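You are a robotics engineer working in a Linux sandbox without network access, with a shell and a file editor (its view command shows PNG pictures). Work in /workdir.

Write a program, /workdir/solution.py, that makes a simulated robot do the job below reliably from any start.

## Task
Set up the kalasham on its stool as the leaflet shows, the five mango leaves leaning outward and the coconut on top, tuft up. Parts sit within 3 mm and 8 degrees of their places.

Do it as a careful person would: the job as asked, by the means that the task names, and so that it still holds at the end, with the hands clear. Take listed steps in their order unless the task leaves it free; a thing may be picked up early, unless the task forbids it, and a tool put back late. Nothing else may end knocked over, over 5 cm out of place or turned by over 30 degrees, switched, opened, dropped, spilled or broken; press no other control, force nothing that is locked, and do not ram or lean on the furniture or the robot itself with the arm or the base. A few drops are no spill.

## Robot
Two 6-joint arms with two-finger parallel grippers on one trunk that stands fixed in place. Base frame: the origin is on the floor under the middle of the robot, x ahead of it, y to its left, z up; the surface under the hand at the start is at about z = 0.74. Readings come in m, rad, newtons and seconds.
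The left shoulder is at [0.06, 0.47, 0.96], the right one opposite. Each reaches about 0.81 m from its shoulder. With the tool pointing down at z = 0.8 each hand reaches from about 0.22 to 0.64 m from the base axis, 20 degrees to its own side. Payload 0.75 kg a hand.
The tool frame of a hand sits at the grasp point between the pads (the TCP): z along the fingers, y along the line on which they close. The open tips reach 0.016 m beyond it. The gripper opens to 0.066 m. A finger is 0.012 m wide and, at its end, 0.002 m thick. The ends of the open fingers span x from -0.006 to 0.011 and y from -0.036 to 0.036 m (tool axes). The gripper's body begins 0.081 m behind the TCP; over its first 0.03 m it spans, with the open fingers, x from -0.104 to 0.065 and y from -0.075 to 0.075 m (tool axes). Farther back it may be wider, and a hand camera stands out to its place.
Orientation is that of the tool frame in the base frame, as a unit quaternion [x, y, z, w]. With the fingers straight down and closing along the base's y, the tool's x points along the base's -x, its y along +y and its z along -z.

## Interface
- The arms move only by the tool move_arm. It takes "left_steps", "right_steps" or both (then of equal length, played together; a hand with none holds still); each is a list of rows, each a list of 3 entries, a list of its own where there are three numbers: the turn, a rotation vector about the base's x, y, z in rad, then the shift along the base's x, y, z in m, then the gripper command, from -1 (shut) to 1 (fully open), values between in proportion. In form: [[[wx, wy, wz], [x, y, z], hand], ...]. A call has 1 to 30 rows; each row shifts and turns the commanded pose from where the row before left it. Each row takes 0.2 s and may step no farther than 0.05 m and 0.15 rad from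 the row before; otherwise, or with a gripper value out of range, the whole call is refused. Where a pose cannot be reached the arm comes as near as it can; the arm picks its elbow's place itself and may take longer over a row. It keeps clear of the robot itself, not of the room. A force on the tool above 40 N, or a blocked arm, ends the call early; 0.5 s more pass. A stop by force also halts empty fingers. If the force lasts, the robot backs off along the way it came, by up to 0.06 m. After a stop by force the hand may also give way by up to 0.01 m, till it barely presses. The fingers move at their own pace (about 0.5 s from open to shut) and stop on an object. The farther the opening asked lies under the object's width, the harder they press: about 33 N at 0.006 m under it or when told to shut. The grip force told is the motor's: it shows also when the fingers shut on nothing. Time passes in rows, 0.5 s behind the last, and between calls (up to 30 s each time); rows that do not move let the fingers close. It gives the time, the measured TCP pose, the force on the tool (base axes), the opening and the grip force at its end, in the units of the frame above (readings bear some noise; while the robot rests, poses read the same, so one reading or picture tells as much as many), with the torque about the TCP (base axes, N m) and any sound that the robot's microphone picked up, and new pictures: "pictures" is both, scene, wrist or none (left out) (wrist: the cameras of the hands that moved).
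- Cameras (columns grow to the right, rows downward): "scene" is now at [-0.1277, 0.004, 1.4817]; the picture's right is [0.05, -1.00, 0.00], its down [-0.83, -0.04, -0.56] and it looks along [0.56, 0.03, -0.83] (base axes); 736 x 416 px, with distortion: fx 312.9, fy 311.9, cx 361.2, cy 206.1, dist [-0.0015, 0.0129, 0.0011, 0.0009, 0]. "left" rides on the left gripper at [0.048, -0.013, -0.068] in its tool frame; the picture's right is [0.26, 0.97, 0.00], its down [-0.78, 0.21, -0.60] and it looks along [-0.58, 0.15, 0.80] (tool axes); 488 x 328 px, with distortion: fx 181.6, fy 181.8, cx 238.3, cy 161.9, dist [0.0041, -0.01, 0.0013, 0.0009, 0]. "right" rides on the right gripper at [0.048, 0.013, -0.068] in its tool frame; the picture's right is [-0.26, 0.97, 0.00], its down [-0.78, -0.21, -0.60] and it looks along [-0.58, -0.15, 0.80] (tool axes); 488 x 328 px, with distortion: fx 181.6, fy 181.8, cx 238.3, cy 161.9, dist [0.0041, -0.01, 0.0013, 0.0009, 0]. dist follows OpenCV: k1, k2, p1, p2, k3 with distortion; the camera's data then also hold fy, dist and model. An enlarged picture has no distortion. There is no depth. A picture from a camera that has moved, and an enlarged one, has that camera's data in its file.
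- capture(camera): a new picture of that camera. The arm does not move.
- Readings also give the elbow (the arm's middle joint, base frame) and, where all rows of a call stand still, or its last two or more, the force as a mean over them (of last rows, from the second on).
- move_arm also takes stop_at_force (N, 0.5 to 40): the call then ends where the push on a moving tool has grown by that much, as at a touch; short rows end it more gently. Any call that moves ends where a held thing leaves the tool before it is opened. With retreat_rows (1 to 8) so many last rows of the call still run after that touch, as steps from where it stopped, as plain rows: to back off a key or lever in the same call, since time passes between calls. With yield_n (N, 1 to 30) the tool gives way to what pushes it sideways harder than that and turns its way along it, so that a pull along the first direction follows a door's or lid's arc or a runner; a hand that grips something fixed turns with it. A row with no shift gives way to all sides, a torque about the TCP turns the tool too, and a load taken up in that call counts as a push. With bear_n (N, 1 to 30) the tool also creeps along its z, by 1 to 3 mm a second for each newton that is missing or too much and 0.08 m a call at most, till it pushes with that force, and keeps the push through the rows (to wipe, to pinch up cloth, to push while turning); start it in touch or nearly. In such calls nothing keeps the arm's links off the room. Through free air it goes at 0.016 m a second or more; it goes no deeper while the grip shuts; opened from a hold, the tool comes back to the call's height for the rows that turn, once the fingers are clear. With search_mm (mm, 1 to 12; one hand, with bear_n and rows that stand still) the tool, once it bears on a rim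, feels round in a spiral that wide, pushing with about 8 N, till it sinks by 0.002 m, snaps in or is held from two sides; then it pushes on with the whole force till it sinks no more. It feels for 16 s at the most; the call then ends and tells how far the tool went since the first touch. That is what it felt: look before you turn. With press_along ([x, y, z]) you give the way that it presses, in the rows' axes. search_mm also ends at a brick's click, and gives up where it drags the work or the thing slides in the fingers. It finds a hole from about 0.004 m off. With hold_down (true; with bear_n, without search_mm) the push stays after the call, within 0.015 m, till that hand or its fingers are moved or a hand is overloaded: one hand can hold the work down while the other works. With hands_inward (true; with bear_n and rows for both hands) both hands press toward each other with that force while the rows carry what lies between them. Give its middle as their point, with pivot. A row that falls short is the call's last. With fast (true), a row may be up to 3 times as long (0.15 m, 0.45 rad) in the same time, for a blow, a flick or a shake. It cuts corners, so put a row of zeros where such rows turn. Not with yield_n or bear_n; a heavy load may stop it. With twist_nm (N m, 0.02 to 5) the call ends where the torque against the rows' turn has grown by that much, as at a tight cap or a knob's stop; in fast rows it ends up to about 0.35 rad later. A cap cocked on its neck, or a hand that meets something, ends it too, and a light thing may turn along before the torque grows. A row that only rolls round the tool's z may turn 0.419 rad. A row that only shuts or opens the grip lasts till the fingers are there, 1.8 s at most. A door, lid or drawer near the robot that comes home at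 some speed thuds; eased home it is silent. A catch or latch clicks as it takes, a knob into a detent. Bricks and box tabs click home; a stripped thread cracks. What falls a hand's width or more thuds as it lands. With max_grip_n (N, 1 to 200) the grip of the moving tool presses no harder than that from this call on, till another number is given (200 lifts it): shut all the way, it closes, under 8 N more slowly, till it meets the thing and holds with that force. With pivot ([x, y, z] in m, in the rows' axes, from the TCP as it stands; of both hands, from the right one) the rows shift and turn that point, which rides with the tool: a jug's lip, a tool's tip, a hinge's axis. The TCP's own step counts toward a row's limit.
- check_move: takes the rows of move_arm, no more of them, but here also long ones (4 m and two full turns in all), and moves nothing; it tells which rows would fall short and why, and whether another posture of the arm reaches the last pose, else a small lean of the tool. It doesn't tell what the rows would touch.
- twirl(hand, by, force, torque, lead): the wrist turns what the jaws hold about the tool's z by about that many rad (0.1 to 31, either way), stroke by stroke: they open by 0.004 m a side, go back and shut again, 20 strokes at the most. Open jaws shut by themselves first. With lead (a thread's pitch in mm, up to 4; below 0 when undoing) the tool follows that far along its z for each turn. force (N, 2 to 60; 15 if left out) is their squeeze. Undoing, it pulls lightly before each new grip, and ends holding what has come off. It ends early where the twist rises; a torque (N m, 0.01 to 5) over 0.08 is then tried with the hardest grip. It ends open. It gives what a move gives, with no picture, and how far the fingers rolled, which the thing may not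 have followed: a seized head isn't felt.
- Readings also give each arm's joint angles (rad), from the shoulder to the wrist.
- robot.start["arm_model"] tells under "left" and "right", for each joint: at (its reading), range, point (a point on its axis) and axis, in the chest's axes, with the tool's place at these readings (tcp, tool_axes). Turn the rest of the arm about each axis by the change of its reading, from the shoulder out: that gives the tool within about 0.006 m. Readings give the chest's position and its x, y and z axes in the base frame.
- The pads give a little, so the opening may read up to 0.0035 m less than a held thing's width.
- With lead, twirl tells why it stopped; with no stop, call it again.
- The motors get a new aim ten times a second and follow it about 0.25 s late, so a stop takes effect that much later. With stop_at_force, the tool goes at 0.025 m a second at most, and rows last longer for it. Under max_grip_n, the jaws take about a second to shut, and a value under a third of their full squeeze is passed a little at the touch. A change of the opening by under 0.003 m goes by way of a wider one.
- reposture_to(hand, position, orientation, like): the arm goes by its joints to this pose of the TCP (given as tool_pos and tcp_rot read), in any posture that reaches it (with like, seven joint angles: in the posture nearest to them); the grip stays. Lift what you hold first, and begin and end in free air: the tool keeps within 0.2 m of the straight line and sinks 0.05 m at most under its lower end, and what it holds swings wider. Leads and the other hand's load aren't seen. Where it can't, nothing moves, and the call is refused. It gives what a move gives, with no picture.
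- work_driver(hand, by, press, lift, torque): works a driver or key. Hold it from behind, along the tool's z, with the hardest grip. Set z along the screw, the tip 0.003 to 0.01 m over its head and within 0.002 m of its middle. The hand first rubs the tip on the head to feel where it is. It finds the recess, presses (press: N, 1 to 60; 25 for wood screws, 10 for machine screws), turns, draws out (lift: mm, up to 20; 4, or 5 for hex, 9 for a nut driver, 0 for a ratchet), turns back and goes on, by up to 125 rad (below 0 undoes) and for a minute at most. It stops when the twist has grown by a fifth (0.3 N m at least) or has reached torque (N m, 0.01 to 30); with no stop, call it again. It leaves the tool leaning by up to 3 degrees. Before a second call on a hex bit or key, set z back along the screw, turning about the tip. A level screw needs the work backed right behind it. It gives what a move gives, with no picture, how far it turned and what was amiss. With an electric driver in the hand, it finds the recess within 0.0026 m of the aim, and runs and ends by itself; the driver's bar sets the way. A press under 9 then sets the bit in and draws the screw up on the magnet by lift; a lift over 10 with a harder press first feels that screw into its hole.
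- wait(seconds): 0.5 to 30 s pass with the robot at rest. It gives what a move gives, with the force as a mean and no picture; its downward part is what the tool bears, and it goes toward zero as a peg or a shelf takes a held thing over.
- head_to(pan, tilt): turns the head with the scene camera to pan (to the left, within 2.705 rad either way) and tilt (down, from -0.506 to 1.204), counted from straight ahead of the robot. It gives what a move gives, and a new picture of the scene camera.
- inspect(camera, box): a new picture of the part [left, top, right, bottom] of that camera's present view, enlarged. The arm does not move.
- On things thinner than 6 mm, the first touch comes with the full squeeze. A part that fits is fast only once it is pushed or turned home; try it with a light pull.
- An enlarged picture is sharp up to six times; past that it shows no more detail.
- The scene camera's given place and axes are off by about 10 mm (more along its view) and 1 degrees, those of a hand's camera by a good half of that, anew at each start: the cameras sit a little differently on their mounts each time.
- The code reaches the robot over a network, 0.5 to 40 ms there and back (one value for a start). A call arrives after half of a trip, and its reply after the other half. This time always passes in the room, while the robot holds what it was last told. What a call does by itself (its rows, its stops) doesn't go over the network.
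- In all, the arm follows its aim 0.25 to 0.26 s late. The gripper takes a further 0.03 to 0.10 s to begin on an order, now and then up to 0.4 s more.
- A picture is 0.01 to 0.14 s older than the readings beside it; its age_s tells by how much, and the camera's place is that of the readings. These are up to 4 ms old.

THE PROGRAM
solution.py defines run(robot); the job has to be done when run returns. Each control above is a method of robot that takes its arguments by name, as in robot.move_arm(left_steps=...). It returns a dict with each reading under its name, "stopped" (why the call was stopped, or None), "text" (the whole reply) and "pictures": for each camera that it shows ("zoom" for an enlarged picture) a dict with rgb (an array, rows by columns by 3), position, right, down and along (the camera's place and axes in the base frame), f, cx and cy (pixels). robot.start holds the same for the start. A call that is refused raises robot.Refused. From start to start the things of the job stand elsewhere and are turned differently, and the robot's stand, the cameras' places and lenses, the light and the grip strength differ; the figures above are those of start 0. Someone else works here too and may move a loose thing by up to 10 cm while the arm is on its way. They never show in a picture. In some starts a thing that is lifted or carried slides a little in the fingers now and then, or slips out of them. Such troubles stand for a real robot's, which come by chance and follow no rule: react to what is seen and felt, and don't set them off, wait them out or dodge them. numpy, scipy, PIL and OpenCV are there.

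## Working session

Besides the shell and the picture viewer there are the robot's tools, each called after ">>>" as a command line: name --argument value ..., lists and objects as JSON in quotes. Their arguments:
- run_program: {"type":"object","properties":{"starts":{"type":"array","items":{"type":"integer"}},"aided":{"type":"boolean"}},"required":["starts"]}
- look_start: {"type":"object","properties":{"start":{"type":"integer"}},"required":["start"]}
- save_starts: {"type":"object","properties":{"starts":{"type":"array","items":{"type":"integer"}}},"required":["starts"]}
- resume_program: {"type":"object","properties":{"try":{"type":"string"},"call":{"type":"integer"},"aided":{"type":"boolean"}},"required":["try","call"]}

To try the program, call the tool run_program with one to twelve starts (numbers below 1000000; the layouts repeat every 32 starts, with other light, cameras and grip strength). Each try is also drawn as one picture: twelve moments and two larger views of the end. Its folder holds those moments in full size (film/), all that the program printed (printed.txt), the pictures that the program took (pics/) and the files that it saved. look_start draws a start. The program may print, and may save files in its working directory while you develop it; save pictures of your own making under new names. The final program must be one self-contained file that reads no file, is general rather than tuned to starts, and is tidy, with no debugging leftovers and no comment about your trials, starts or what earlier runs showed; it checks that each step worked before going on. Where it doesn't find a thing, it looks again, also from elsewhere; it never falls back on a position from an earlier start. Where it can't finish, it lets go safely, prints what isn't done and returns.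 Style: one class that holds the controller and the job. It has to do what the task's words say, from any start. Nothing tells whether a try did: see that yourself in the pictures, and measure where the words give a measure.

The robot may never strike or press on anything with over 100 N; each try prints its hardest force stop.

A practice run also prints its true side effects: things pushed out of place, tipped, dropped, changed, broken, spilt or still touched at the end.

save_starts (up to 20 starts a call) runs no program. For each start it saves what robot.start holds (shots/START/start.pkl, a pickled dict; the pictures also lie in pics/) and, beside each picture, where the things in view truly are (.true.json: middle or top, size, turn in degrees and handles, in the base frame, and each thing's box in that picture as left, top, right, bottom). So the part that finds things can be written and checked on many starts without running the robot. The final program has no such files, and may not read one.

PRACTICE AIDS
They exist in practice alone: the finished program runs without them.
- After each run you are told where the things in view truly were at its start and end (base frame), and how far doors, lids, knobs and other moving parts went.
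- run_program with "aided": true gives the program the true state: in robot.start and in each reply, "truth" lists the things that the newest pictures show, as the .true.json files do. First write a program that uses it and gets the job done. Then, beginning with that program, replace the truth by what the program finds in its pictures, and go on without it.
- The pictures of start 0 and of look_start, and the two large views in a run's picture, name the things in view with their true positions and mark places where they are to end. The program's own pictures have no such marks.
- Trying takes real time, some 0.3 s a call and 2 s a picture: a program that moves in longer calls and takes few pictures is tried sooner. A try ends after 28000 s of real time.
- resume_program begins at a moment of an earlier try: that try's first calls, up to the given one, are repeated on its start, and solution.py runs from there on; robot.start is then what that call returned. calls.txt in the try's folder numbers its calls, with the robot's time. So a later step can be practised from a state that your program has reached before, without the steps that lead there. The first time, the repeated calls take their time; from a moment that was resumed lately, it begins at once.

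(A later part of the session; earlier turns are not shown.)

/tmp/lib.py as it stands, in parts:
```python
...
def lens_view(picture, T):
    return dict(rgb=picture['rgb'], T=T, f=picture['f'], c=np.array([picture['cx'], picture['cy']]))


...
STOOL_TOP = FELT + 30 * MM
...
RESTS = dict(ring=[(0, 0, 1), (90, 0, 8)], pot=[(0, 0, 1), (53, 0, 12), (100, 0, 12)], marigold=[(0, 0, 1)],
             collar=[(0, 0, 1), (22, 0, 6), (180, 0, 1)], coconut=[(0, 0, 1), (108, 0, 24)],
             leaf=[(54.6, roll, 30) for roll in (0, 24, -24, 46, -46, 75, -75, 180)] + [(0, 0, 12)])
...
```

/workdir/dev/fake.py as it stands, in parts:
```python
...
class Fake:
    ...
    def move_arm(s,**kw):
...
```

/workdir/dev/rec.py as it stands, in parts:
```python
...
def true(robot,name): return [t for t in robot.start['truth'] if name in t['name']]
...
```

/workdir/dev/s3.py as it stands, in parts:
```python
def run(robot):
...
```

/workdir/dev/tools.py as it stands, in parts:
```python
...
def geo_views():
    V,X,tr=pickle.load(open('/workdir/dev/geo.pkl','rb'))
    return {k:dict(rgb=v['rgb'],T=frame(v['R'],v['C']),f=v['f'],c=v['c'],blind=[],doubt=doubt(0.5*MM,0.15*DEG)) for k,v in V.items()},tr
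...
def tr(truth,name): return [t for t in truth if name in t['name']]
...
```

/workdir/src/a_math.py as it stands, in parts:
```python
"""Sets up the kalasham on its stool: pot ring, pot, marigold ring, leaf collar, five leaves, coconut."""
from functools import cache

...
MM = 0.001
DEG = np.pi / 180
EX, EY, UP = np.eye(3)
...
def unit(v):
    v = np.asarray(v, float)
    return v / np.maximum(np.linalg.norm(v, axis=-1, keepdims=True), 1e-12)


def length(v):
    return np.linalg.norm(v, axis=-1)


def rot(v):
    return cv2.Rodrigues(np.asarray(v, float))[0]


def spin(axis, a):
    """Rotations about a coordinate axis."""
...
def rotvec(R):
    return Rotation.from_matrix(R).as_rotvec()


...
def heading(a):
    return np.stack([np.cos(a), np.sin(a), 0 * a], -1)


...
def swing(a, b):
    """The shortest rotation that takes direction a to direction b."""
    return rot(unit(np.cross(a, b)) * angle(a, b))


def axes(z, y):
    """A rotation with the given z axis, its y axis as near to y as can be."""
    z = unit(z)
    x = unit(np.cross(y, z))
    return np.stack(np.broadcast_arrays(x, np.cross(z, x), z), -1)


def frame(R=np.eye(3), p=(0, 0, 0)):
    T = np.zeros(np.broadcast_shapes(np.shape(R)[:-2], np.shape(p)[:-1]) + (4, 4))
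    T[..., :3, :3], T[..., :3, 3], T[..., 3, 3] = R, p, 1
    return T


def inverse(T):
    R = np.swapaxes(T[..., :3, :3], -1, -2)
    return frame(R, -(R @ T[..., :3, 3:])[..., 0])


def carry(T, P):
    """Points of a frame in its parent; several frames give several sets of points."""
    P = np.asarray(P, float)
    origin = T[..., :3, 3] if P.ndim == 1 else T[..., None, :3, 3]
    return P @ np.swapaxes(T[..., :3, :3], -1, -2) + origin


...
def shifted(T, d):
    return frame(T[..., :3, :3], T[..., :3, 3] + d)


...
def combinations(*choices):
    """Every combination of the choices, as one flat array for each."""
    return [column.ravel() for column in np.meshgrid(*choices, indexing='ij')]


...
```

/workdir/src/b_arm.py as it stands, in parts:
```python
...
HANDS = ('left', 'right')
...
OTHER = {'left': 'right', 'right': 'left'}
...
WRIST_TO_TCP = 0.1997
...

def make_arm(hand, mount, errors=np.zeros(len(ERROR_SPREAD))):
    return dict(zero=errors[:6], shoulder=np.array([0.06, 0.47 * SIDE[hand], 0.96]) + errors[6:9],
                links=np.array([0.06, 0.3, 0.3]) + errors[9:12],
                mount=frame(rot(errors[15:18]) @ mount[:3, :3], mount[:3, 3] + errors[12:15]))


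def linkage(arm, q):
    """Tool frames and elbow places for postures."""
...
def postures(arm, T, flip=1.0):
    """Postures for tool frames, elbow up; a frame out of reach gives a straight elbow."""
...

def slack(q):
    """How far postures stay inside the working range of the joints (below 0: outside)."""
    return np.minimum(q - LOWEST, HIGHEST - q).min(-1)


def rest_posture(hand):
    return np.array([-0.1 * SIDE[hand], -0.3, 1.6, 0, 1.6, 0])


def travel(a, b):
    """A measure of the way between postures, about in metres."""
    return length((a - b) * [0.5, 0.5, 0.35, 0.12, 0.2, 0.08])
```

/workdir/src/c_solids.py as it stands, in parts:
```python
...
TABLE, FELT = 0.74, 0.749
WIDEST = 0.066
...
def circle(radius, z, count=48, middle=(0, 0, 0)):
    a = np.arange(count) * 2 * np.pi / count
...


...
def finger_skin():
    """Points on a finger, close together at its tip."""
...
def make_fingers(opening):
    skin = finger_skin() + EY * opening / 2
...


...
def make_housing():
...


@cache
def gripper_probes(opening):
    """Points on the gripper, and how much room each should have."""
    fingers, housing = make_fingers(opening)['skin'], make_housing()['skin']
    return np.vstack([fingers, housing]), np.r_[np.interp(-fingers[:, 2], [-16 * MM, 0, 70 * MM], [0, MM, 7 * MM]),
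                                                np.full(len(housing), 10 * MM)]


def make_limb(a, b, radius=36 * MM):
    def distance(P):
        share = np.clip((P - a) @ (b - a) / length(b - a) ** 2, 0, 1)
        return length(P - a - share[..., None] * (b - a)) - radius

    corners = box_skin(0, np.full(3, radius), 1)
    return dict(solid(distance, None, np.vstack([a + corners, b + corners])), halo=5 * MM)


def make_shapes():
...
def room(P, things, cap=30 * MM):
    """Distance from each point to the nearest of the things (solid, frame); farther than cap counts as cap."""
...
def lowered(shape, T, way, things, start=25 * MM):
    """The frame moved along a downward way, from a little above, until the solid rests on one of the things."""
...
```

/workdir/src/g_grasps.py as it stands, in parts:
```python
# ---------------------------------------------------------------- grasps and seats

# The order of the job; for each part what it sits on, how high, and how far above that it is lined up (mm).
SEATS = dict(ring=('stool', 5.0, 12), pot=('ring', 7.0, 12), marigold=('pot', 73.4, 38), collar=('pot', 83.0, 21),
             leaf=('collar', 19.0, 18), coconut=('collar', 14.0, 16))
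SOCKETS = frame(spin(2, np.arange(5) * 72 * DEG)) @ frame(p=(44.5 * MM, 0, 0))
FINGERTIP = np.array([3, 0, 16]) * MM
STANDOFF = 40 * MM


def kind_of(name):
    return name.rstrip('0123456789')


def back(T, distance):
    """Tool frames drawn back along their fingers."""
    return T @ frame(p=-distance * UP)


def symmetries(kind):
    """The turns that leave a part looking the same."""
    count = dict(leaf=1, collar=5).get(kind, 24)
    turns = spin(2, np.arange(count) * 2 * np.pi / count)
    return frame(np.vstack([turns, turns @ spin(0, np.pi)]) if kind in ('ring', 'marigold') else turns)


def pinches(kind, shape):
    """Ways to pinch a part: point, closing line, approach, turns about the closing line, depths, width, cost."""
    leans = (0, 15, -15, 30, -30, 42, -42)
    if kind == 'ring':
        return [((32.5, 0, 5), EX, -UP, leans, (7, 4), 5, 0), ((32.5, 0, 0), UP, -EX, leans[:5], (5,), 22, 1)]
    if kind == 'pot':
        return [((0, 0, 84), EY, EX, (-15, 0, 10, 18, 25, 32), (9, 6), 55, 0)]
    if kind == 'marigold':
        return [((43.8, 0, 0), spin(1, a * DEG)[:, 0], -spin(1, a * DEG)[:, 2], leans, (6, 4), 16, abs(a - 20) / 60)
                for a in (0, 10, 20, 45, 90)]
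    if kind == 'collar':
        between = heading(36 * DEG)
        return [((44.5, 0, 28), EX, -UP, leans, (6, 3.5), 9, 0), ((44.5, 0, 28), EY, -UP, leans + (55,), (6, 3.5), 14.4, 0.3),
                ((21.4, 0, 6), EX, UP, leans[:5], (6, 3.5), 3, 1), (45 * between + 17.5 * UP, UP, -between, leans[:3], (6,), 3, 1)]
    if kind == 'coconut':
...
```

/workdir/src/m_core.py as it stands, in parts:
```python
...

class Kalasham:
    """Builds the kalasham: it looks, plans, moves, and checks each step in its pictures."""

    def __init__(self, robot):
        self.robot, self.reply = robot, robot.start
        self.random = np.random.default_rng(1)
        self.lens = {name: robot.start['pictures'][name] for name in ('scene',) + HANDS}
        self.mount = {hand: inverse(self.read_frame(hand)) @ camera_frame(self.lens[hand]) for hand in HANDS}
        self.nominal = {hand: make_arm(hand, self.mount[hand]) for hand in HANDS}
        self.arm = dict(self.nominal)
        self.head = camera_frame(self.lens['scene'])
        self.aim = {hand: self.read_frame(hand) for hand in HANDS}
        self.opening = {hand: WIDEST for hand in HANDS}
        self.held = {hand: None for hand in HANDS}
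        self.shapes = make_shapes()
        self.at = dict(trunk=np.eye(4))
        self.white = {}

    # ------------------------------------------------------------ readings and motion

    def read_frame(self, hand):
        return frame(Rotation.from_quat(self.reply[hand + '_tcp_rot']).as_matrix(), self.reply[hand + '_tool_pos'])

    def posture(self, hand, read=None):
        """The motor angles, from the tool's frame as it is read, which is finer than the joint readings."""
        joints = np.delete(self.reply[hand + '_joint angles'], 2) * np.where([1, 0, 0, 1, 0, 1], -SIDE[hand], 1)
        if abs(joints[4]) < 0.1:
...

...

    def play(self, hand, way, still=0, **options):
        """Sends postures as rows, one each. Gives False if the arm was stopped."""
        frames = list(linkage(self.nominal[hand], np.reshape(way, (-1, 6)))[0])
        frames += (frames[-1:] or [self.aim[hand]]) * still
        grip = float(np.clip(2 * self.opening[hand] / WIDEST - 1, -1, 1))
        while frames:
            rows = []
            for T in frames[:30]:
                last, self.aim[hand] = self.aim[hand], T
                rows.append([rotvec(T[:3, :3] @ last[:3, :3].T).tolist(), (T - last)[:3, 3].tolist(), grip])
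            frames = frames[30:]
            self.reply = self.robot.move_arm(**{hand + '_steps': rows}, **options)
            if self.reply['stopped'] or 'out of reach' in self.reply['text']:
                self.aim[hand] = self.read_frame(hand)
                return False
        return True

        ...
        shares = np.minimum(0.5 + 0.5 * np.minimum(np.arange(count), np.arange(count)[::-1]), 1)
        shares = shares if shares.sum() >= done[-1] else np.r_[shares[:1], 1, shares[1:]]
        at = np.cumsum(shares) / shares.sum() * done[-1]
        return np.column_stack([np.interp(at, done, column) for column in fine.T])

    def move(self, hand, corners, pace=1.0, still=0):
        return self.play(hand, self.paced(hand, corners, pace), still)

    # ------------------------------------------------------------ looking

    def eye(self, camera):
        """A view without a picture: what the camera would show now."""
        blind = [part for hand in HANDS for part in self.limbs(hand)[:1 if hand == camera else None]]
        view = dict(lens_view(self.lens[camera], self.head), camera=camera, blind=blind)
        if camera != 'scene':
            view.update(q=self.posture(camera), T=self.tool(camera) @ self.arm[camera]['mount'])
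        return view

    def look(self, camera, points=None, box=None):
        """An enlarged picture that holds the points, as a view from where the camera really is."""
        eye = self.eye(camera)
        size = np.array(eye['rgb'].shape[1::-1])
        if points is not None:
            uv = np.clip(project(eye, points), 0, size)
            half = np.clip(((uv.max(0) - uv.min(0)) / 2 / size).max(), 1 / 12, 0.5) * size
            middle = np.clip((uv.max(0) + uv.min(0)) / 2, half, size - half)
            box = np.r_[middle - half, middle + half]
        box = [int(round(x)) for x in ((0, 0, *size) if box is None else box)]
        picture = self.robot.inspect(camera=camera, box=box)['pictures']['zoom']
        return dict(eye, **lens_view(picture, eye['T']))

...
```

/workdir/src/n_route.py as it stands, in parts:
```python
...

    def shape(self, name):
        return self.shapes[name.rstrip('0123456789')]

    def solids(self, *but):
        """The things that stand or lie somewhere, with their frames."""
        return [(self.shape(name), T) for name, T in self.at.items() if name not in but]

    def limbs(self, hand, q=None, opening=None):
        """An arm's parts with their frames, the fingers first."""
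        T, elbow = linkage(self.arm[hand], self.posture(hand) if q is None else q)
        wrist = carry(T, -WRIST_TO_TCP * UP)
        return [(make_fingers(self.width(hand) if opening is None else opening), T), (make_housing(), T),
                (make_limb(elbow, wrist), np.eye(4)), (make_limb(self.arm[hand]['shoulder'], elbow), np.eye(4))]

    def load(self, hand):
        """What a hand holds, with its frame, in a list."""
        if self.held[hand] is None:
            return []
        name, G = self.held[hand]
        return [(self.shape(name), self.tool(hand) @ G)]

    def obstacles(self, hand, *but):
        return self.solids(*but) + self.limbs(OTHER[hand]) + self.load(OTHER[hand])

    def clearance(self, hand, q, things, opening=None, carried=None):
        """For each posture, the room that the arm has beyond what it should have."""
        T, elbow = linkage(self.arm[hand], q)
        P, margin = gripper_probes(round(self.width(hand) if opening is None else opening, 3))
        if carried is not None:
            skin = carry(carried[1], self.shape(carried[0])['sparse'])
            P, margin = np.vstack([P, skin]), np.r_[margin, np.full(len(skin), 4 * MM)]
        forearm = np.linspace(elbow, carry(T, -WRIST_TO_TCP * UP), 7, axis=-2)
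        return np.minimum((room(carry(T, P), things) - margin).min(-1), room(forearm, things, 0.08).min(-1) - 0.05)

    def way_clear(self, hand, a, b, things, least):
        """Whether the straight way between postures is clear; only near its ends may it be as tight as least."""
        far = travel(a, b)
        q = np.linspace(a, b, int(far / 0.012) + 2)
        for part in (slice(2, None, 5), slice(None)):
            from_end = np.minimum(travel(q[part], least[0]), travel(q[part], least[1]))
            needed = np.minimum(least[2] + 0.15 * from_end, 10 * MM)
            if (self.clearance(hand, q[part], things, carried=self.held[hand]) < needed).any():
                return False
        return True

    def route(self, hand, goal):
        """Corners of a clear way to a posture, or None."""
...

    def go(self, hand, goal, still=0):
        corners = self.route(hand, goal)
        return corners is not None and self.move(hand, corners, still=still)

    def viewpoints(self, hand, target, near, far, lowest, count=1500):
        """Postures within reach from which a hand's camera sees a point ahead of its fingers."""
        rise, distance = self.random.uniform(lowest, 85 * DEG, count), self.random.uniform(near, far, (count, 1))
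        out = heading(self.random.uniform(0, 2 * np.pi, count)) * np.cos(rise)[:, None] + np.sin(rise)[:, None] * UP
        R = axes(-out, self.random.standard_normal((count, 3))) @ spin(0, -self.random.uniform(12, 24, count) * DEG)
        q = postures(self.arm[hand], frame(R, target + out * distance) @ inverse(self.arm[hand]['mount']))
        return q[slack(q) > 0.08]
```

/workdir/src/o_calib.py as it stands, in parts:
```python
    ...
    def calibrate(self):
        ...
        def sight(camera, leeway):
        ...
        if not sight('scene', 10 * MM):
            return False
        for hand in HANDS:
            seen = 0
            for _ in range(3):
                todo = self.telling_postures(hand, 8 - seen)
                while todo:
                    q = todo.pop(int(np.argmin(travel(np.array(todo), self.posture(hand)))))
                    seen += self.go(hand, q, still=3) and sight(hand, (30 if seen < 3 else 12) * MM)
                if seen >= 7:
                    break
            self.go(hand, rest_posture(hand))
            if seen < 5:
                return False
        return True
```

```bash
cd /workdir
python3 - <<'E'
import re
def sub(path,a,b):
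    s=open(path).read(); assert a in s,(path,a[:50]); open(path,'w').write(s.replace(a,b,1))
def between(path,a,b,new):
    s=open(path).read(); i=s.index(a); j=s.index(b,i) if b else len(s); open(path,'w').write(s[:i]+new+s[j:])

sub('src/b_arm.py',"\n\n\ndef make_arm","""
# How far the soft joints trail their aim, give way per metre of lever, and must move to slide again.
FRICTION = np.array([4.5, 12, 5, 2, 2, 4]) / 1000
SAG = np.array([0, 50, 25, 120, 50, 0]) / 1000
RUN_UP = np.array([10, 16, 16, 30, 26, 30]) / 1000


def make_arm""")
sub('src/b_arm.py',"def slack(q):",'''def levers(arm, q, point):
    """How fast each joint raises a point of the tool."""
    return (carry(linkage(arm, q + 1e-4 * np.eye(6))[0], point) - carry(linkage(arm, q)[0], point))[:, 2] / 1e-4


def slack(q):''')
between('src/c_solids.py',"@cache\ndef gripper_probes","def make_limb",'''@cache
def gripper_probes():
    """Points on the shut gripper, how they move as it opens, and how much room each should have."""
    finger, housing = finger_skin(), make_housing()['skin']
    margin = np.interp(-finger[:, 2], [-16 * MM, 0, 70 * MM], [0, 0.7 * MM, 6 * MM])
    return (np.vstack([finger, finger * [1, -1, 1], housing]),
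            np.repeat([EY / 2, -EY / 2, 0 * EY], [len(finger), len(finger), len(housing)], 0),
            np.r_[margin, margin, np.full(len(housing), 9 * MM)])


def gripper_room(T, opening, things, step=1):
    """For each tool frame, the room that the gripper has beyond what it should have."""
    P, moves, margin = (column[::step] for column in gripper_probes())
    return (room(carry(T, P + np.multiply.outer(opening, moves)), things) - margin).min(-1)


''')
open('src/g_grasps.py','w').write('''# ---------------------------------------------------------------- grasps and seats

LEAVES = tuple(f'leaf{number}' for number in range(1, 6))
PARTS = ('ring', 'pot', 'marigold', 'collar') + LEAVES + ('coconut',)
FURNITURE = ('table', 'board', 'wall', 'trunk')
# For each part: what it sits on, how high, and how far above its seat it is lined up and let go (mm).
SEATS = dict(ring=('stool', 5.0, 11, 0), pot=('ring', 6.3, 10, 0), marigold=('pot', 73.2, 42, 35),
             collar=('pot', 83.0, 21, 0), leaf=('collar', 19.0, 19, 0), coconut=('collar', 13.0, 16, 0))
SOCKETS = frame(spin(2, np.arange(5) * 72 * DEG)) @ frame(p=(44.5 * MM, 0, 0))
FINGERTIP = np.array([3, 0, 16]) * MM
STANDOFF, LIFT = 60 * MM, 60 * MM
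DETOUR = 4.0


def kind_of(name):
    return name.rstrip('0123456789')


def back(T, distance):
    """Tool frames drawn back along their fingers."""
    return T @ frame(p=-distance * UP)


def raised(T, height):
    return shifted(T, height * UP)


def symmetries(kind):
    """The turns that leave a part looking the same."""
    count = dict(leaf=1, collar=5).get(kind, 24)
    turns = spin(2, np.arange(count) * 2 * np.pi / count)
    return frame(np.vstack([turns, turns @ spin(0, np.pi)]) if kind in ('ring', 'marigold') else turns)


def pinches(kind, shape):
    """Ways to pinch a part (mm, degrees): point, closing line, approach, turns about the closing line,
    depths of the fingertips, width and cost."""
    leans = (0, 15, -15, 30, -30, 42, -42)
    if kind == 'ring':
        return [((32.5 - abs(lean) / 40, lean * (0.115 + abs(lean) / 420), 5), EX, -UP, (lean,), (7, 4), 5 + abs(lean) / 10,
                 (lean / 45) ** 2) for lean in leans]
    if kind == 'pot':
        flare = spin(1, 38 * DEG)
        return ([((0, 0, 84 - turn / 7), EY, EX, (turn,), (4,), 61, POT[0] + abs(turn) / 30) for turn in (-8, 0, 8, 15, 21)]
                + [((29.6, 0, 94.6), flare[:, 0], -flare[:, 2], leans[:5], (5, 3), 4, POT[1])])
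    if kind == 'marigold':
        return [((43.8, 0, 0), spin(1, a * DEG)[:, 0], -spin(1, a * DEG)[:, 2], leans, (5, 3), 16, a / 100)
                for a in (0, 10, 20)]
    if kind == 'collar':
        between = heading(36 * DEG)
        return [((44.5, 0, 28), EX, -UP, leans, (6, 3.5), 9, 0), ((44.5, 0, 28), EY, -UP, leans + (55,), (6, 3.5), 14.4, 0.3),
                ((21.4, 0, 6), EX, UP, leans[:5], (6, 3.5), 3, 1), (45 * between + 17.5 * UP, UP, -between, leans[:3], (6,), 3, 1)]
    if kind == 'coconut':
        return [((0, 0, 119), EY, -UP, range(0, 121, 15), (10, 6), 28, 0)]
    found = [((0, 0, 19), EX, EY, (0, 30, -30, 180, 150, 210), (6, 3.5), 3, 1.5),
             ((0, 0, 19), EY, EX, range(-15, 76, 15), (6, 3.5), 8, 1.5)]
    for i in (28, 56, 84, 112):
        point, along = shape['spine'][i] / MM, shape['along'][i]
        found.append((point, np.cross(along, EY), EY, range(-45, 226, 15), (6, 0, -5), 2, i / 200))
        if 40 < i < 90:
            found.append((point, EY, np.cross(EY, along), range(-45, 46, 15), (6, 3), 2 * shape['half'][i] / MM, 1.0))
    return found


def make_grasps(kind, shape):
    """Arrays of grasps: "at" (the tool in the part's frame), "opening", "width" and "cost"."""
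    rows = []
    for point, closing, approach, turns, depths, width, cost in pinches(kind, shape):
        for turn, depth, roll in zip(*combinations(turns, depths, (1, -1))):
            R = axes(rot(closing * turn * DEG) @ approach, roll * closing)
            opening = min((width + dict(collar=12, pot=12).get(kind, 16)) * MM, WIDEST)
            rows.append((frame(R, np.array(point) * MM + depth * MM * R[:, 2] - R @ FINGERTIP), opening, width * MM,
                         cost + (depths[0] - depth) / 14))
    return dict(zip(('at', 'opening', 'width', 'cost'), map(np.array, zip(*rows))))


def subset(grasps, which):
    return {key: column[which] for key, column in grasps.items()}


def all_round(kind, grasps):
    """The grasps with all their like ones; "holds" is the tool's frame once the fingers have shut.

    A leaf is light enough to roll into fingers that meet it askew."""
    if kind != 'leaf':
        turns = symmetries(kind)
        turn, number = combinations(range(len(turns)), range(len(grasps['at'])))
        at = turns[turn] @ grasps['at'][number]
        return dict(subset(grasps, number), at=at, holds=at, number=number)
    skew, number = combinations((0, 14, -14, 28, -28), range(len(grasps['at'])))
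    grasps = subset(grasps, number)
    at, tips = grasps['at'], carry(grasps['at'], FINGERTIP)
    R = Rotation.from_rotvec(unit(np.cross(at[:, :3, 1], EY)) * (skew * DEG)[:, None]).as_matrix()
    return subset(dict(grasps, at=frame(R @ at[:, :3, :3], tips - R @ at[:, :3, :3] @ FINGERTIP), holds=at, number=number,
                       opening=grasps['opening'] + np.abs(skew) * 0.35 * MM, cost=grasps['cost'] + (skew / 28) ** 2),
                  (skew == 0) | (np.abs(at[:, 1, 1]) < 0.5))


POT = [0.0, 0.5]


''')
between('src/m_core.py','class Kalasham','    def __init__','''class Setback(Exception):
    """A step didn't work out; the job looks again and goes on from what it sees."""


class Kalasham:
    """Builds the kalasham: it looks, plans, moves, and checks each step in its pictures."""

''')
between('src/m_core.py',"        self.aim = {hand","    # ------------------------------------------------------------ readings",'''        self.opening = {hand: WIDEST for hand in HANDS}
        self.held = {hand: None for hand in HANDS}
        self.wanted, self.drag, self.aim = {}, {}, {}
        for hand in HANDS:
            self.start_over(hand)
        self.shapes = make_shapes()
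        self.grasps = {kind: make_grasps(kind, self.shapes[kind]) for kind in SEATS}
        self.at = dict(trunk=np.eye(4))
        self.white = {}
        self.done = []

''')
between('src/m_core.py',"    def play(","    # ------------------------------------------------------------ looking",'''    def reach(self, hand, T):
        """The posture for a tool frame."""
        q = postures(self.arm[hand], T)
        if np.min(slack(q)) < -0.05:
            raise Setback(f'the {hand} hand cannot reach there')
        return q

    def asked(self, hand, q):
        """The frame to ask for, so that the soft joints come to a posture."""
        arm = self.nominal[hand]
        return linkage(arm, q + FRICTION * self.drag[hand] + SAG * levers(arm, q, -0.1 * UP))[0]

    def start_over(self, hand):
        """Takes the arm's present posture for the one that it was sent to."""
        self.wanted[hand], self.drag[hand] = self.posture(hand), np.zeros(6)
        self.learn(hand, 0)

    def learn(self, hand, share):
        """Allows for a share of the last miss in the moves that follow."""
        self.aim[hand] = self.asked(hand, self.wanted[hand] + share * (self.posture(hand) - self.wanted[hand]))

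    def play(self, hand, way, still=0, **options):
        """Sends postures as rows, one each, and then rows that stand still."""
        grip = float(np.clip(2 * self.opening[hand] / WIDEST - 1, -1, 1))
        rows = []
        for q in way:
            self.drag[hand] = np.clip(self.drag[hand] + (q - self.wanted[hand]) / 0.004, -1, 1)
            last, T = self.aim[hand], self.asked(hand, q)
            self.wanted[hand], self.aim[hand] = q, T
            turn, shift = rotvec(T[:3, :3] @ last[:3, :3].T), (T - last)[:3, 3]
            count = int(max(length(turn) / 0.148, length(shift) / 0.049)) + 1
            rows += [[(turn / count).tolist(), (shift / count).tolist(), grip]] * count
        rows += [[[0, 0, 0], [0, 0, 0], grip]] * still
        for first in range(0, len(rows), 30):
            self.reply = self.robot.move_arm(**{hand + '_steps': rows[first:first + 30]}, **options)
            if self.reply['stopped'] or 'out of reach' in self.reply['text']:
                self.start_over(hand)
                raise Setback(f'the {hand} arm stopped: {self.reply["stopped"] or "out of reach"}')

    def paced(self, hand, corners, pace=1.0):
        """Postures a row apart along a way from the last one through the corners, eased at both ends."""
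        corners = np.vstack([self.wanted[hand], corners])
        fine = np.vstack([np.linspace(a, b, 24, endpoint=False) for a, b in zip(corners, corners[1:])] + [corners[-1]])
        T = linkage(self.nominal[hand], fine)[0]
        turn = length(rotvec(T[1:, :3, :3] @ np.swapaxes(T[:-1, :3, :3], 1, 2)))
        cost = np.max([length(np.diff(T[:, :3, 3], axis=0)) / 0.04, turn / 0.13,
                       np.abs(np.diff(fine, axis=0)).max(1) / 0.16], 0) / pace
        done = np.r_[0, np.cumsum(cost + 1e-9)]
        count = int(np.ceil(done[-1] + 0.7))
        shares = np.minimum(0.5 + 0.5 * np.minimum(np.arange(count), np.arange(count)[::-1]), 1)
        shares = shares if shares.sum() >= done[-1] else np.r_[shares[:1], 1, shares[1:]]
        at = np.cumsum(shares) / shares.sum() * done[-1]
        return np.column_stack([np.interp(at, done, column) for column in fine.T])

    def move(self, hand, corners, pace=1.0, still=0):
        self.play(hand, self.paced(hand, corners, pace), still)

    def glide(self, hand, *frames, pace=0.15, still=1):
        """Moves the tool slowly and straight through frames near by."""
        self.move(hand, self.reach(hand, np.array(frames)), pace, still)

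    def miss(self, hand, goal, point):
        """How far a point that rides with the tool is from where a tool frame would have it."""
        return carry(self.tool(hand), point) - carry(goal, point)

    def settle(self, hand, goal, onward, point=FINGERTIP, limit=0.8 * MM):
        """Brings the tool exactly to a frame, each joint running up the way that it will go on."""
        q, line = self.reach(hand, goal), unit((onward - goal)[:3, 3])
        run_up = np.where(self.reach(hand, onward) > q, -RUN_UP, RUN_UP)
        sideways = self.across(hand, q, q + run_up, point, line)
        run_up = run_up * np.clip(6 * MM / sideways, 0.6, 1)
        for attempt in range(6):
            way = list(self.paced(hand, q + run_up, 0.4))
            self.play(hand, way + [q + run_up * share for share in (1, 0.65, 0.3, 0)], still=2)
            off = self.miss(hand, goal, point)
            if length(off - 0.6 * line * (off @ line)) < limit * (1 + attempt / 8):
                break
            self.learn(hand, 1 if attempt == 0 else 0.6)

    def across(self, hand, a, b, point, line):
        return length(np.cross(np.diff(carry(linkage(self.arm[hand], [a, b])[0], point), axis=0)[0], line))

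    def grip(self, hand, opening):
        self.opening[hand] = min(opening, WIDEST)
        self.play(hand, [], still=5)

''')
sub('src/m_core.py',"return dict(eye, **lens_view(picture, eye['T']))","return dict(eye, **lens_view(picture, eye['T']), white=self.white.get(camera))")
between('src/n_route.py',"    def shape(","    def solids",'''    def shape(self, name):
        return self.shapes[kind_of(name)]

    def holder(self, name):
        return next((hand for hand in HANDS if self.held[hand] and self.held[hand][0] == name), None)

    def where(self, name):
        """A thing's frame, also while it is held."""
        hand = self.holder(name)
        return self.at[name] if hand is None else self.tool(hand) @ self.held[hand][1]

    def note(self, name, T):
        if kind_of(name) in ('ring', 'marigold') and T[2, 2] < 0:
            T = T @ frame(spin(0, np.pi))
        hand = self.holder(name)
        if hand is None:
            self.at[name] = T
        else:
            self.held[hand] = (name, inverse(self.tool(hand)) @ T)

    def middle(self, name):
        return carry(self.where(name), self.shape(name)['middle'])

''')
between('src/n_route.py',"    def load(","    def way_clear",'''    def loads(self, *but):
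        """What the hands hold, with its frames."""
        return [(self.shape(held[0]), self.where(held[0])) for held in self.held.values() if held and held[0] not in but]

    def obstacles(self, hand):
        return self.solids() + self.limbs(OTHER[hand]) + self.loads(*(self.held[hand] or ())[:1])

    def clearance(self, hand, q, things, opening=None, carried=None, step=1):
        """For each posture, the room that the arm has beyond what it should have."""
        T, elbow = linkage(self.arm[hand], q)
        if opening is None:
            opening = max(self.width(hand), self.opening[hand])
        forearm = np.linspace(elbow, carry(T, -WRIST_TO_TCP * UP), 7, axis=-2)
        free = np.minimum(gripper_room(T, opening, things, step), room(forearm, things, 0.08).min(-1) - 0.05)
        if carried is not None:
            free = np.minimum(free, room(carry(T @ carried[1], self.shape(carried[0])['sparse']), things).min(-1) - 4 * MM)
        return free

''')
between('src/n_route.py',"    def go(","    def viewpoints",'''    def go(self, hand, goal, still=0):
        """Takes an arm to a posture, round whatever is in the way."""
        if travel(goal, self.wanted[hand]) < 1e-3 and not still:
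            return
        corners = self.route(hand, goal)
        if corners is None:
            raise Setback(f'no clear way for the {hand} arm')
        self.move(hand, corners, 0.7 if self.held[hand] else 1.0, still)
        if still:
            self.learn(hand, 0.5)

    def rest(self, hand):
        self.go(hand, rest_posture(hand))

''')
sub('src/o_calib.py',"""                    seen += self.go(hand, q, still=3) and sight(hand, (30 if seen < 3 else 12) * MM)
""","""                    with suppress(Setback):
                        self.go(hand, q, still=3)
                        seen += sight(hand, (30 if seen < 3 else 12) * MM)
""")
sub('src/o_calib.py',"self.go(hand, rest_posture(hand))","self.rest(hand)")
sub('src/a_math.py',"from functools","from contextlib import suppress\nfrom functools")
E
cat > src/q_plan.py <<'E'
    # ------------------------------------------------------------ planning

    def seats(self, name):
        """The frames that a part may have in its place."""
        kind = kind_of(name)
        base = self.at[SEATS[kind][0]] @ frame(p=SEATS[kind][1] * MM * UP)
        if kind == 'leaf':
            taken = [self.at[other][:3, 3] for other in self.done if other in LEAVES and other != name]
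            return np.array([T for T in base @ SOCKETS if all(length(T[:3, 3] - p) > 25 * MM for p in taken)])
        turns = spin(2, np.arange(20) * 18 * DEG) if kind == 'collar' else symmetries(kind)[:, :3, :3]
        return frame(self.at['stool'][:3, :3] @ turns, base[:3, 3])

    def seat_for(self, name):
        """The seat that is nearest to a part as it is now."""
        seats, T = self.seats(name), self.where(name)
        seat = seats[length((seats - T).reshape(-1, 16)).argmin()]
        if kind_of(name) in ('leaf', 'collar'):
            return seat
        return frame(swing(T[:3, 2], seat[:3, 2]) @ T[:3, :3], seat[:3, 3])

    def ease(self, hand, ways, things, opening):
        """What it costs the tool to pass each row of frames: infinite where joints or room don't allow it."""
        q = postures(self.arm[hand], np.stack(ways, 1))
        spare = np.minimum(slack(q).min(1), 0.9 - np.ptp(q, axis=1).max(1))
        free, opening = np.where(spare > 0.04, 1.0, 0.0), np.broadcast_to(opening, len(q))
        for key, step in [(0, 5)] + [(key, 1) for key in range(len(ways))]:
            live = np.flatnonzero(free > 0)
            free[live] = np.minimum(free[live], self.clearance(hand, q[live, key], things, opening[live], step=step))
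        return np.where(free > 0, np.exp(-np.abs(spare) / 0.15) + np.exp(-np.abs(free) / (2.5 * MM)), np.inf)

    def placing(self, hand, name, holds, widths, goals=None):
        """The cost of setting a part down, for each way to hold it and each goal (its seats if none are given)."""
        _, _, above, drop = SEATS[kind_of(name)] if goals is None else (None, 0, 10, 0)
        goals = self.seats(name) if goals is None else goals
        tools = raised(goals @ holds[:, None], drop * MM).reshape(-1, 4, 4)
        ways = [tools, raised(tools, (above - drop) * MM), raised(tools, (above - drop + 30) * MM), back(tools, 20 * MM),
                back(tools, 45 * MM)]
        opening = np.repeat(np.minimum(widths + 10 * MM, WIDEST), len(goals))
        return self.ease(hand, ways, self.solids(name), opening).reshape(len(holds), len(goals))

    def best_grasp(self, name, T, hands=HANDS, loyalty=0.3):
        """The cost, hand and grasp to take a part at a frame; best is one that can seat it without a change of grip."""
        kind = kind_of(name)
        grasps = all_round(kind, self.grasps[kind])
        things = self.solids(name) + [(self.shape(name), T)]
        tools, best = T @ grasps['at'], (np.inf, None, None)
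        for hand in hands:
            cost = self.ease(hand, [back(tools, far) for far in (0, 10 * MM, 25 * MM, STANDOFF)], things, grasps['opening'])
            cost[slack(postures(self.arm[hand], raised(tools, LIFT))) < 0.04] = np.inf
            numbers = np.unique(grasps['number'][cost < np.inf])
            onward, usable = np.full(len(self.grasps[kind]['at']), DETOUR), subset(self.grasps[kind], numbers)
            onward[numbers] = self.placing(hand, name, usable['at'], usable['width']).min(1, initial=DETOUR)
            way = travel(postures(self.arm[hand], back(tools, STANDOFF)), self.wanted[hand])
            cost += grasps['cost'] + onward[grasps['number']] + loyalty * way
            i = cost.argmin()
            if cost[i] < best[0]:
                best = (cost[i], hand, subset(grasps, i))
        return best

    def meeting(self, giver):
        """A posture in which a hand can pass on what it holds, and the other hand's grasp; or None."""
        (name, G), taker = self.held[giver], OTHER[giver]
        grasps, giving = self.grasps[kind_of(name)], inverse(G)
        gripper = [(make_fingers(self.width(giver) + 12 * MM), giving), (make_housing(), giving)]
        free = np.min([gripper_room(back(grasps['at'], far), grasps['opening'], gripper, 2) for far in (0, 20 * MM)], 0)
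        own = np.min([gripper_room(back(grasps['at'], far), grasps['opening'], [(self.shape(name), np.eye(4))], 2)
                      for far in (0, 20 * MM)], 0)
        keep = (free > 4 * MM) & (own > 2 * MM)
        grasps = subset(grasps, keep)
        cost = grasps['cost'] + np.exp(1 - free[keep] / (4 * MM))
        cost += self.placing(taker, name, grasps['at'], grasps['width']).min(1, initial=DETOUR)
        grasps, cost = subset(grasps, np.argsort(cost)[:24]), np.sort(cost)[:24]
        spots = self.random.uniform((0.33, -0.3, 0.86), (0.55, 0.3, 1.0), (5000, 3))
        spots = spots[length((spots - self.at['stool'][:3, 3])[:, :2]) > 0.17]
        R = Rotation.from_quat(self.random.standard_normal((len(spots), 4))).as_matrix()
        frames = frame(R, spots - R @ self.shape(name)['middle'])
        frames = frames[slack(postures(self.arm[giver], frames @ giving)) > 0.15]
        mine, theirs = postures(self.arm[giver], frames @ giving), postures(self.arm[taker], frames[:, None] @ grasps['at'])
        total = (cost + np.exp(-slack(theirs) / 0.15) + (np.exp(-slack(mine) / 0.15) + 2 * frames[:, 2, 3]
                                                         + 0.3 * travel(mine, self.wanted[giver]))[:, None])
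        for i, j in zip(*np.unravel_index(np.argsort(total, None)[:60], total.shape)):
            grasp, tool = subset(grasps, j), frames[i:i + 1] @ giving
            taking = frames[i:i + 1] @ grasp['at']
            if (self.ease(taker, [taking, back(taking, STANDOFF)], self.solids() + self.limbs(giver, mine[i])[2:], WIDEST)
                    + self.ease(giver, [tool, back(tool, STANDOFF)], self.solids(), WIDEST))[0] < np.inf:
                return mine[i], dict(grasp, holds=grasp['at'])
        return None

    def spare_place(self, hand):
        """A frame on the felt at which a hand can set its load down and it can be taken up better; or None."""
        name, G = self.held[hand]
        shape, board = self.shape(name), self.at['board']
        R = spin(2, np.arange(12) * 30 * DEG) @ spin(1, RESTS[kind_of(name)][0][0] * DEG)
        if kind_of(name) in ('ring', 'marigold'):
            R = np.vstack([R, R @ spin(0, np.pi)])
        height = -((shape['skin'] - shape['middle']) @ R[0, 2]).min()
        x, y = combinations(np.linspace(-0.12, 0.12, 7), np.linspace(-0.34, 0.34, 18))
        spots = carry(board, np.column_stack([x, y, 0 * x + height]))
        rim = spots[:, None] + circle(shape['reach'] * 0.8, 5 * MM - height, 16)[0]
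        spots = spots[room(np.hstack([rim, spots[:, None]]), self.solids(*FURNITURE), 0.05).min(1) > 12 * MM]
        goals = frame(R, spots[:, None] - R @ shape['middle']).reshape(-1, 4, 4)
        cost = self.placing(hand, name, inverse(G)[None], np.array([self.width(hand)]), goals).reshape(len(spots), -1)
        usable = np.flatnonzero(cost.min(1) < np.inf)
        near = length(spots[usable] - self.at['stool'][:3, 3]) + self.random.uniform(0, 0.12, len(usable))
        options = [(cost[i].min(), goals[i * len(R) + cost[i].argmin()]) for i in usable[np.argsort(near)[:10]]]
        return min(options, key=lambda option: option[0] + self.best_grasp(name, option[1], loyalty=0)[0],
                   default=(0, None))[1]

E
cat > dev/p1.py <<'E'
"offline planning statistics on the 32 layouts (true poses; leaves: rolled by guess)"
from tools import *
import json
from fake import Fake
NAME=dict(ring='pot ring',pot='kalasham pot',marigold='marigold',collar='collar',coconut='coconut')
def world(n):
    k=Kalasham(Fake('runs/011_start34')); t=json.load(open(glob.glob(f'shots/{n}/pics/*scene.true.json')[0]))['things']
    b=tr(t,'board')[0]; B=frame(spin(2,b['yaw']*DEG+np.pi/2),np.r_[b['centre'][:2],FELT]); st=tr(t,'stool')[0]
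    k.at.update(board=B,table=B,wall=B,rack=B,stand=B@frame(p=(0.08,0.31,0.009)),leaflet=B@frame(spin(1,27*DEG),(0.22,0,-0.009)),stool=frame(spin(2,st['yaw']*DEG),np.r_[st['centre'][:2],STOOL_TOP]))
    rng=np.random.default_rng(n); ground=[(k.shapes[x],B) for x in('table','board','rack')]
    for name,s in NAME.items():
        x=tr(t,s)
        if not x: x=[dict(centre=[.6,.3,.8],yaw=0,tilt=0)]
        x=x[0]; R=spin(2,x['yaw']*DEG)@spin(1,x['tilt']*DEG); k.at[name]=frame(R,x['centre']-R@k.shapes[name]['middle'])
    for name,x in zip(LEAVES,tr(t,'mango')):
        roll=np.arccos(np.clip(np.cos(x['tilt']*DEG)/np.cos(54.6*DEG),-1,1))*rng.choice([-1,1])
        R=spin(2,x['yaw']*DEG)@(spin(0,roll)@spin(1,54.6*DEG) if x['tilt']>20 else np.eye(3)); T=frame(R,x['centre']-R@k.shapes['leaf']['middle'])
        k.at[name]=lowered(k.shapes['leaf'],T,-UP,ground) if x['tilt']>20 else T
    for h in HANDS: k.wanted[h]=rest_posture(h)
    return k
def one(n):
    k=world(n); txt='%2d '%n; t0=time.process_time()
    for name in PARTS:
        if name not in k.at: continue
        c,h,g=k.best_grasp(name,k.at[name]); txt+='%s '%name[:3]
        if h is None: txt+='NOPICK '; seat=k.seats(name)[0]
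        else:
            txt+='%s%.1f'%(h[0],c)+('w' if name in LEAVES and g['width']>.02 else 's' if name in LEAVES and g['width']>.0025 else 'f' if name=='pot' and g['width']<.02 else ''); del k.at[name]
            for it in range(3):
                p=k.placing(h,name,g['holds'][None],np.array([g['width']]))[0]
                if p.min()<np.inf: break
                k.held[h]=(name,inverse(g['holds'])); k.reply=dict(k.reply,**{h+'_grip_width':g['width']})
                if name in LEAVES:
                    m=k.meeting(h); k.held[h]=None
                    if m is None: txt+='>NOMEET'; break
                    h=OTHER[h]; g=m[1]; txt+='>'+h[0]
                else:
                    T=k.spare_place(h); k.held[h]=None
                    if T is None: txt+='>NOSPOT'; break
                    c,h,g=k.best_grasp(name,T); txt+='>%s%.1f'%(h[0],c)
            txt+='(%.1f) '%p.min(); seat=k.seats(name)[p.argmin()]
        k.at[name]=seat; k.done.append(name)
    print(txt+'%.0fs'%(time.process_time()-t0),flush=True)
if __name__=='__main__':
    cv2.setNumThreads(1)
    from multiprocessing import Pool
    Pool(2).map(one,[int(a) for a in sys.argv[1:]] or range(32),1)
E
export OMP_NUM_THREADS=1 OPENBLAS_NUM_THREADS=1; time python3 dev/p1.py 0 1 2 3
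```

```text
 0 rin r1.2(0.4) pot l0.8f(0.0) mar l0.5(0.1) col r0.9(0.0) lea r1.3(0.2) lea r2.6(0.9) lea r6.1>l(0.0) lea r2.5w(0.3) lea r4.4>l>r(0.2) coc l0.3(0.0) 17s
 1 rin l1.9(0.8) pot l0.9f(0.1) mar l0.7(0.1) col r1.0(0.0) lea l1.7(0.1) lea r2.5w(0.3) lea r1.6(0.2) lea r6.5w>l(0.0) lea r5.1>l>r>l(inf) coc l5.1>l0.3(0.1) 38s
 3 rin l1.2(0.6) pot r0.9f(0.0) mar l1.0(0.3) col r0.8(0.0) lea r1.6w(0.0) lea r1.8(0.3) lea r1.6(0.0) lea r1.6w(0.3) lea r5.1>l(0.0) coc NOPICK 17s
 2 rin l2.7(0.7) pot l0.9f(0.1) mar l4.4>r0.7(0.1) col r1.0(0.0) lea r1.7w(0.1) lea r2.7(0.1) lea r3.0w(1.1) lea r2.6(0.5) lea r5.2w>l(0.1) coc l0.4(0.1) 46s
real	1m6.580s
user	2m1.925s
sys	0m1.097s
```

```bash
cd /workdir; python3 - <<'E'
exec(open('/tmp/ed.py').read()) if False else None
E
cat > dev/ed.py <<'E'
def sub(path,a,b):
    path='/workdir/src/'+path if '/' not in path else path
    s=open(path).read(); assert a in s,(path,a[:60]); open(path,'w').write(s.replace(a,b,1))
def between(path,a,b,new):
    path='/workdir/src/'+path if '/' not in path else path
    s=open(path).read(); i=s.index(a); j=s.index(b,i) if b else len(s); open(path,'w').write(s[:i]+new+s[j:])
E
python3 - <<'E'
import sys; sys.path.insert(0,'/workdir/dev')
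from ed import *
between('c_solids.py',"@cache\ndef gripper_probes","def make_limb",'''@cache
def gripper_probes(size=16):
    """Bunches of points on the shut gripper, how each bunch moves as it opens, and the room each point should have."""
    def bunches(P):
        if len(P) <= size:
            return [np.resize(P, (size, 3))]
        P = P[np.argsort(P[:, np.ptp(P, axis=0).argmax()], kind='stable')]
        return bunches(P[:len(P) // 2]) + bunches(P[len(P) // 2:])

    finger, housing = np.array(bunches(finger_skin())), np.array(bunches(make_housing()['skin']))
    margin = np.interp(-finger[..., 2], [-16 * MM, 0, 70 * MM], [0, 0.7 * MM, 6 * MM])
    return (np.vstack([finger, finger * [1, -1, 1], housing]),
            np.repeat([EY / 2, -EY / 2, 0 * EY], [len(finger), len(finger), len(housing)], 0),
            np.vstack([margin, margin, np.full(housing.shape[:2], 9 * MM)]))


def gripper_room(T, opening, things, cap=14 * MM):
    """For each tool frame, the room that the gripper has beyond what it should have, up to cap."""
    P, moves, margin = gripper_probes()
    apart = np.multiply.outer(np.broadcast_to(opening, len(T)), moves)
    middles = P.mean(1)
    extent = (length(P - middles[:, None]) + margin).max(1)
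    at_middles = room(carry(T, middles + apart), things, cap + extent.max())
    free = np.minimum(at_middles.min(1) - margin.mean(1)[at_middles.argmin(1)], cap)
    i, j = np.nonzero((at_middles - extent < free[:, None]) & (free[:, None] > -6 * MM))
    closer = room(carry(T[i], P[j] + apart[i, j][:, None]), things, cap + margin.max()) - margin[j]
    np.minimum.at(free, i, closer.min(1))
    return free


''')
sub('n_route.py',"carried=None, step=1):","carried=None):")
sub('n_route.py',"gripper_room(T, opening, things, step)","gripper_room(T, opening, things)")
sub('q_plan.py',"for key, step in [(0, 5)] + [(key, 1) for key in range(len(ways))]:","for key in range(len(ways)):")
sub('q_plan.py',"opening[live], step=step))","opening[live]))")
sub('q_plan.py',"gripper, 2)","gripper)")
sub('q_plan.py',"np.eye(4))], 2)","np.eye(4))])")
E
cat > /tmp/prof.py <<'E'
import sys; sys.path.insert(0,'/workdir/dev')
from p1 import *
import cProfile,pstats
P,m,g=gripper_probes(); print(P.shape,(length(P-P.mean(1)[:,None])).max(1).round(3))
cProfile.run('one(0)','/tmp/pr'); pstats.Stats('/tmp/pr').sort_stats('tottime').print_stats(14)
E
export OMP_NUM_THREADS=1 OPENBLAS_NUM_THREADS=1; python3 /tmp/prof.py | cut -c1-160
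```

```text
(100, 16, 3) [0.021 0.021 0.022 0.016 0.021 0.02  0.016 0.015 0.012 0.014 0.01  0.007 0.005 0.014 0.01  0.007 0.003 0.005 0.021 0.021 0.022 0.016 0.021 0.02  0.
 0.01  0.007 0.005 0.014 0.01  0.007 0.003 0.005 0.063 0.032 0.016 0.027 0.021 0.023 0.018 0.015 0.016 0.02  0.046 0.019 0.018 0.021 0.016 0.022 0.02  0.051 0.0
 0.016 0.02  0.016 0.02  0.019 0.021 0.014 0.018 0.018 0.02  0.021 0.017 0.02  0.017 0.02  0.023 0.019 0.031 0.038 0.024 0.018 0.019 0.032 0.029 0.035 0.028 0.0
 0.016 0.026 0.024 0.019 0.017 0.017 0.021 0.025 0.017 0.018 0.021 0.02  0.022 0.03  0.024 0.03 ]
 0 rin r1.2(0.4) pot l0.8f(0.1) mar l0.5(0.1) col r0.9(0.0) lea r1.3(0.2) lea r2.6(0.9) lea r6.1>l(0.0) lea r2.5w(0.3) lea r4.4>l>r(0.2) coc l0.3(0.0) 9s
Tue Dec 22 01:04:13 2026    /tmp/pr

         1094483 function calls (1094413 primitive calls) in 10.165 seconds

   Ordered by: internal time
   List reduced from 426 to 14 due to restriction <14>

   ncalls  tottime  percall  cumtime  percall filename:lineno(function)
      952    4.097    0.004    8.068    0.008 /tmp/lib.py:504(room)
    61654    2.116    0.000    2.116    0.000 {method 'reduce' of 'numpy.ufunc' objects}
    18936    0.698    0.000    0.771    0.000 /tmp/lib.py:86(carry)
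      571    0.410    0.001    0.889    0.002 /tmp/lib.py:324(distance)
     1338    0.251    0.000    0.849    0.001 /tmp/lib.py:196(box_distance)
      139    0.199    0.001    0.301    0.002 /tmp/lib.py:152(postures)
      320    0.182    0.001    8.279    0.026 /tmp/lib.py:471(gripper_room)
    16772    0.123    0.000    0.123    0.000 {method 'nonzero' of 'numpy.ndarray' objects}
      681    0.121    0.000    0.286    0.000 /tmp/lib.py:244(distance)
       24    0.095    0.004    0.095    0.004 {built-in method scipy.ndimage._nd_image.euclidean_feature_transform}
     2345    0.078    0.000    0.089    0.000 /tmp/lib.py:33(spin)
```

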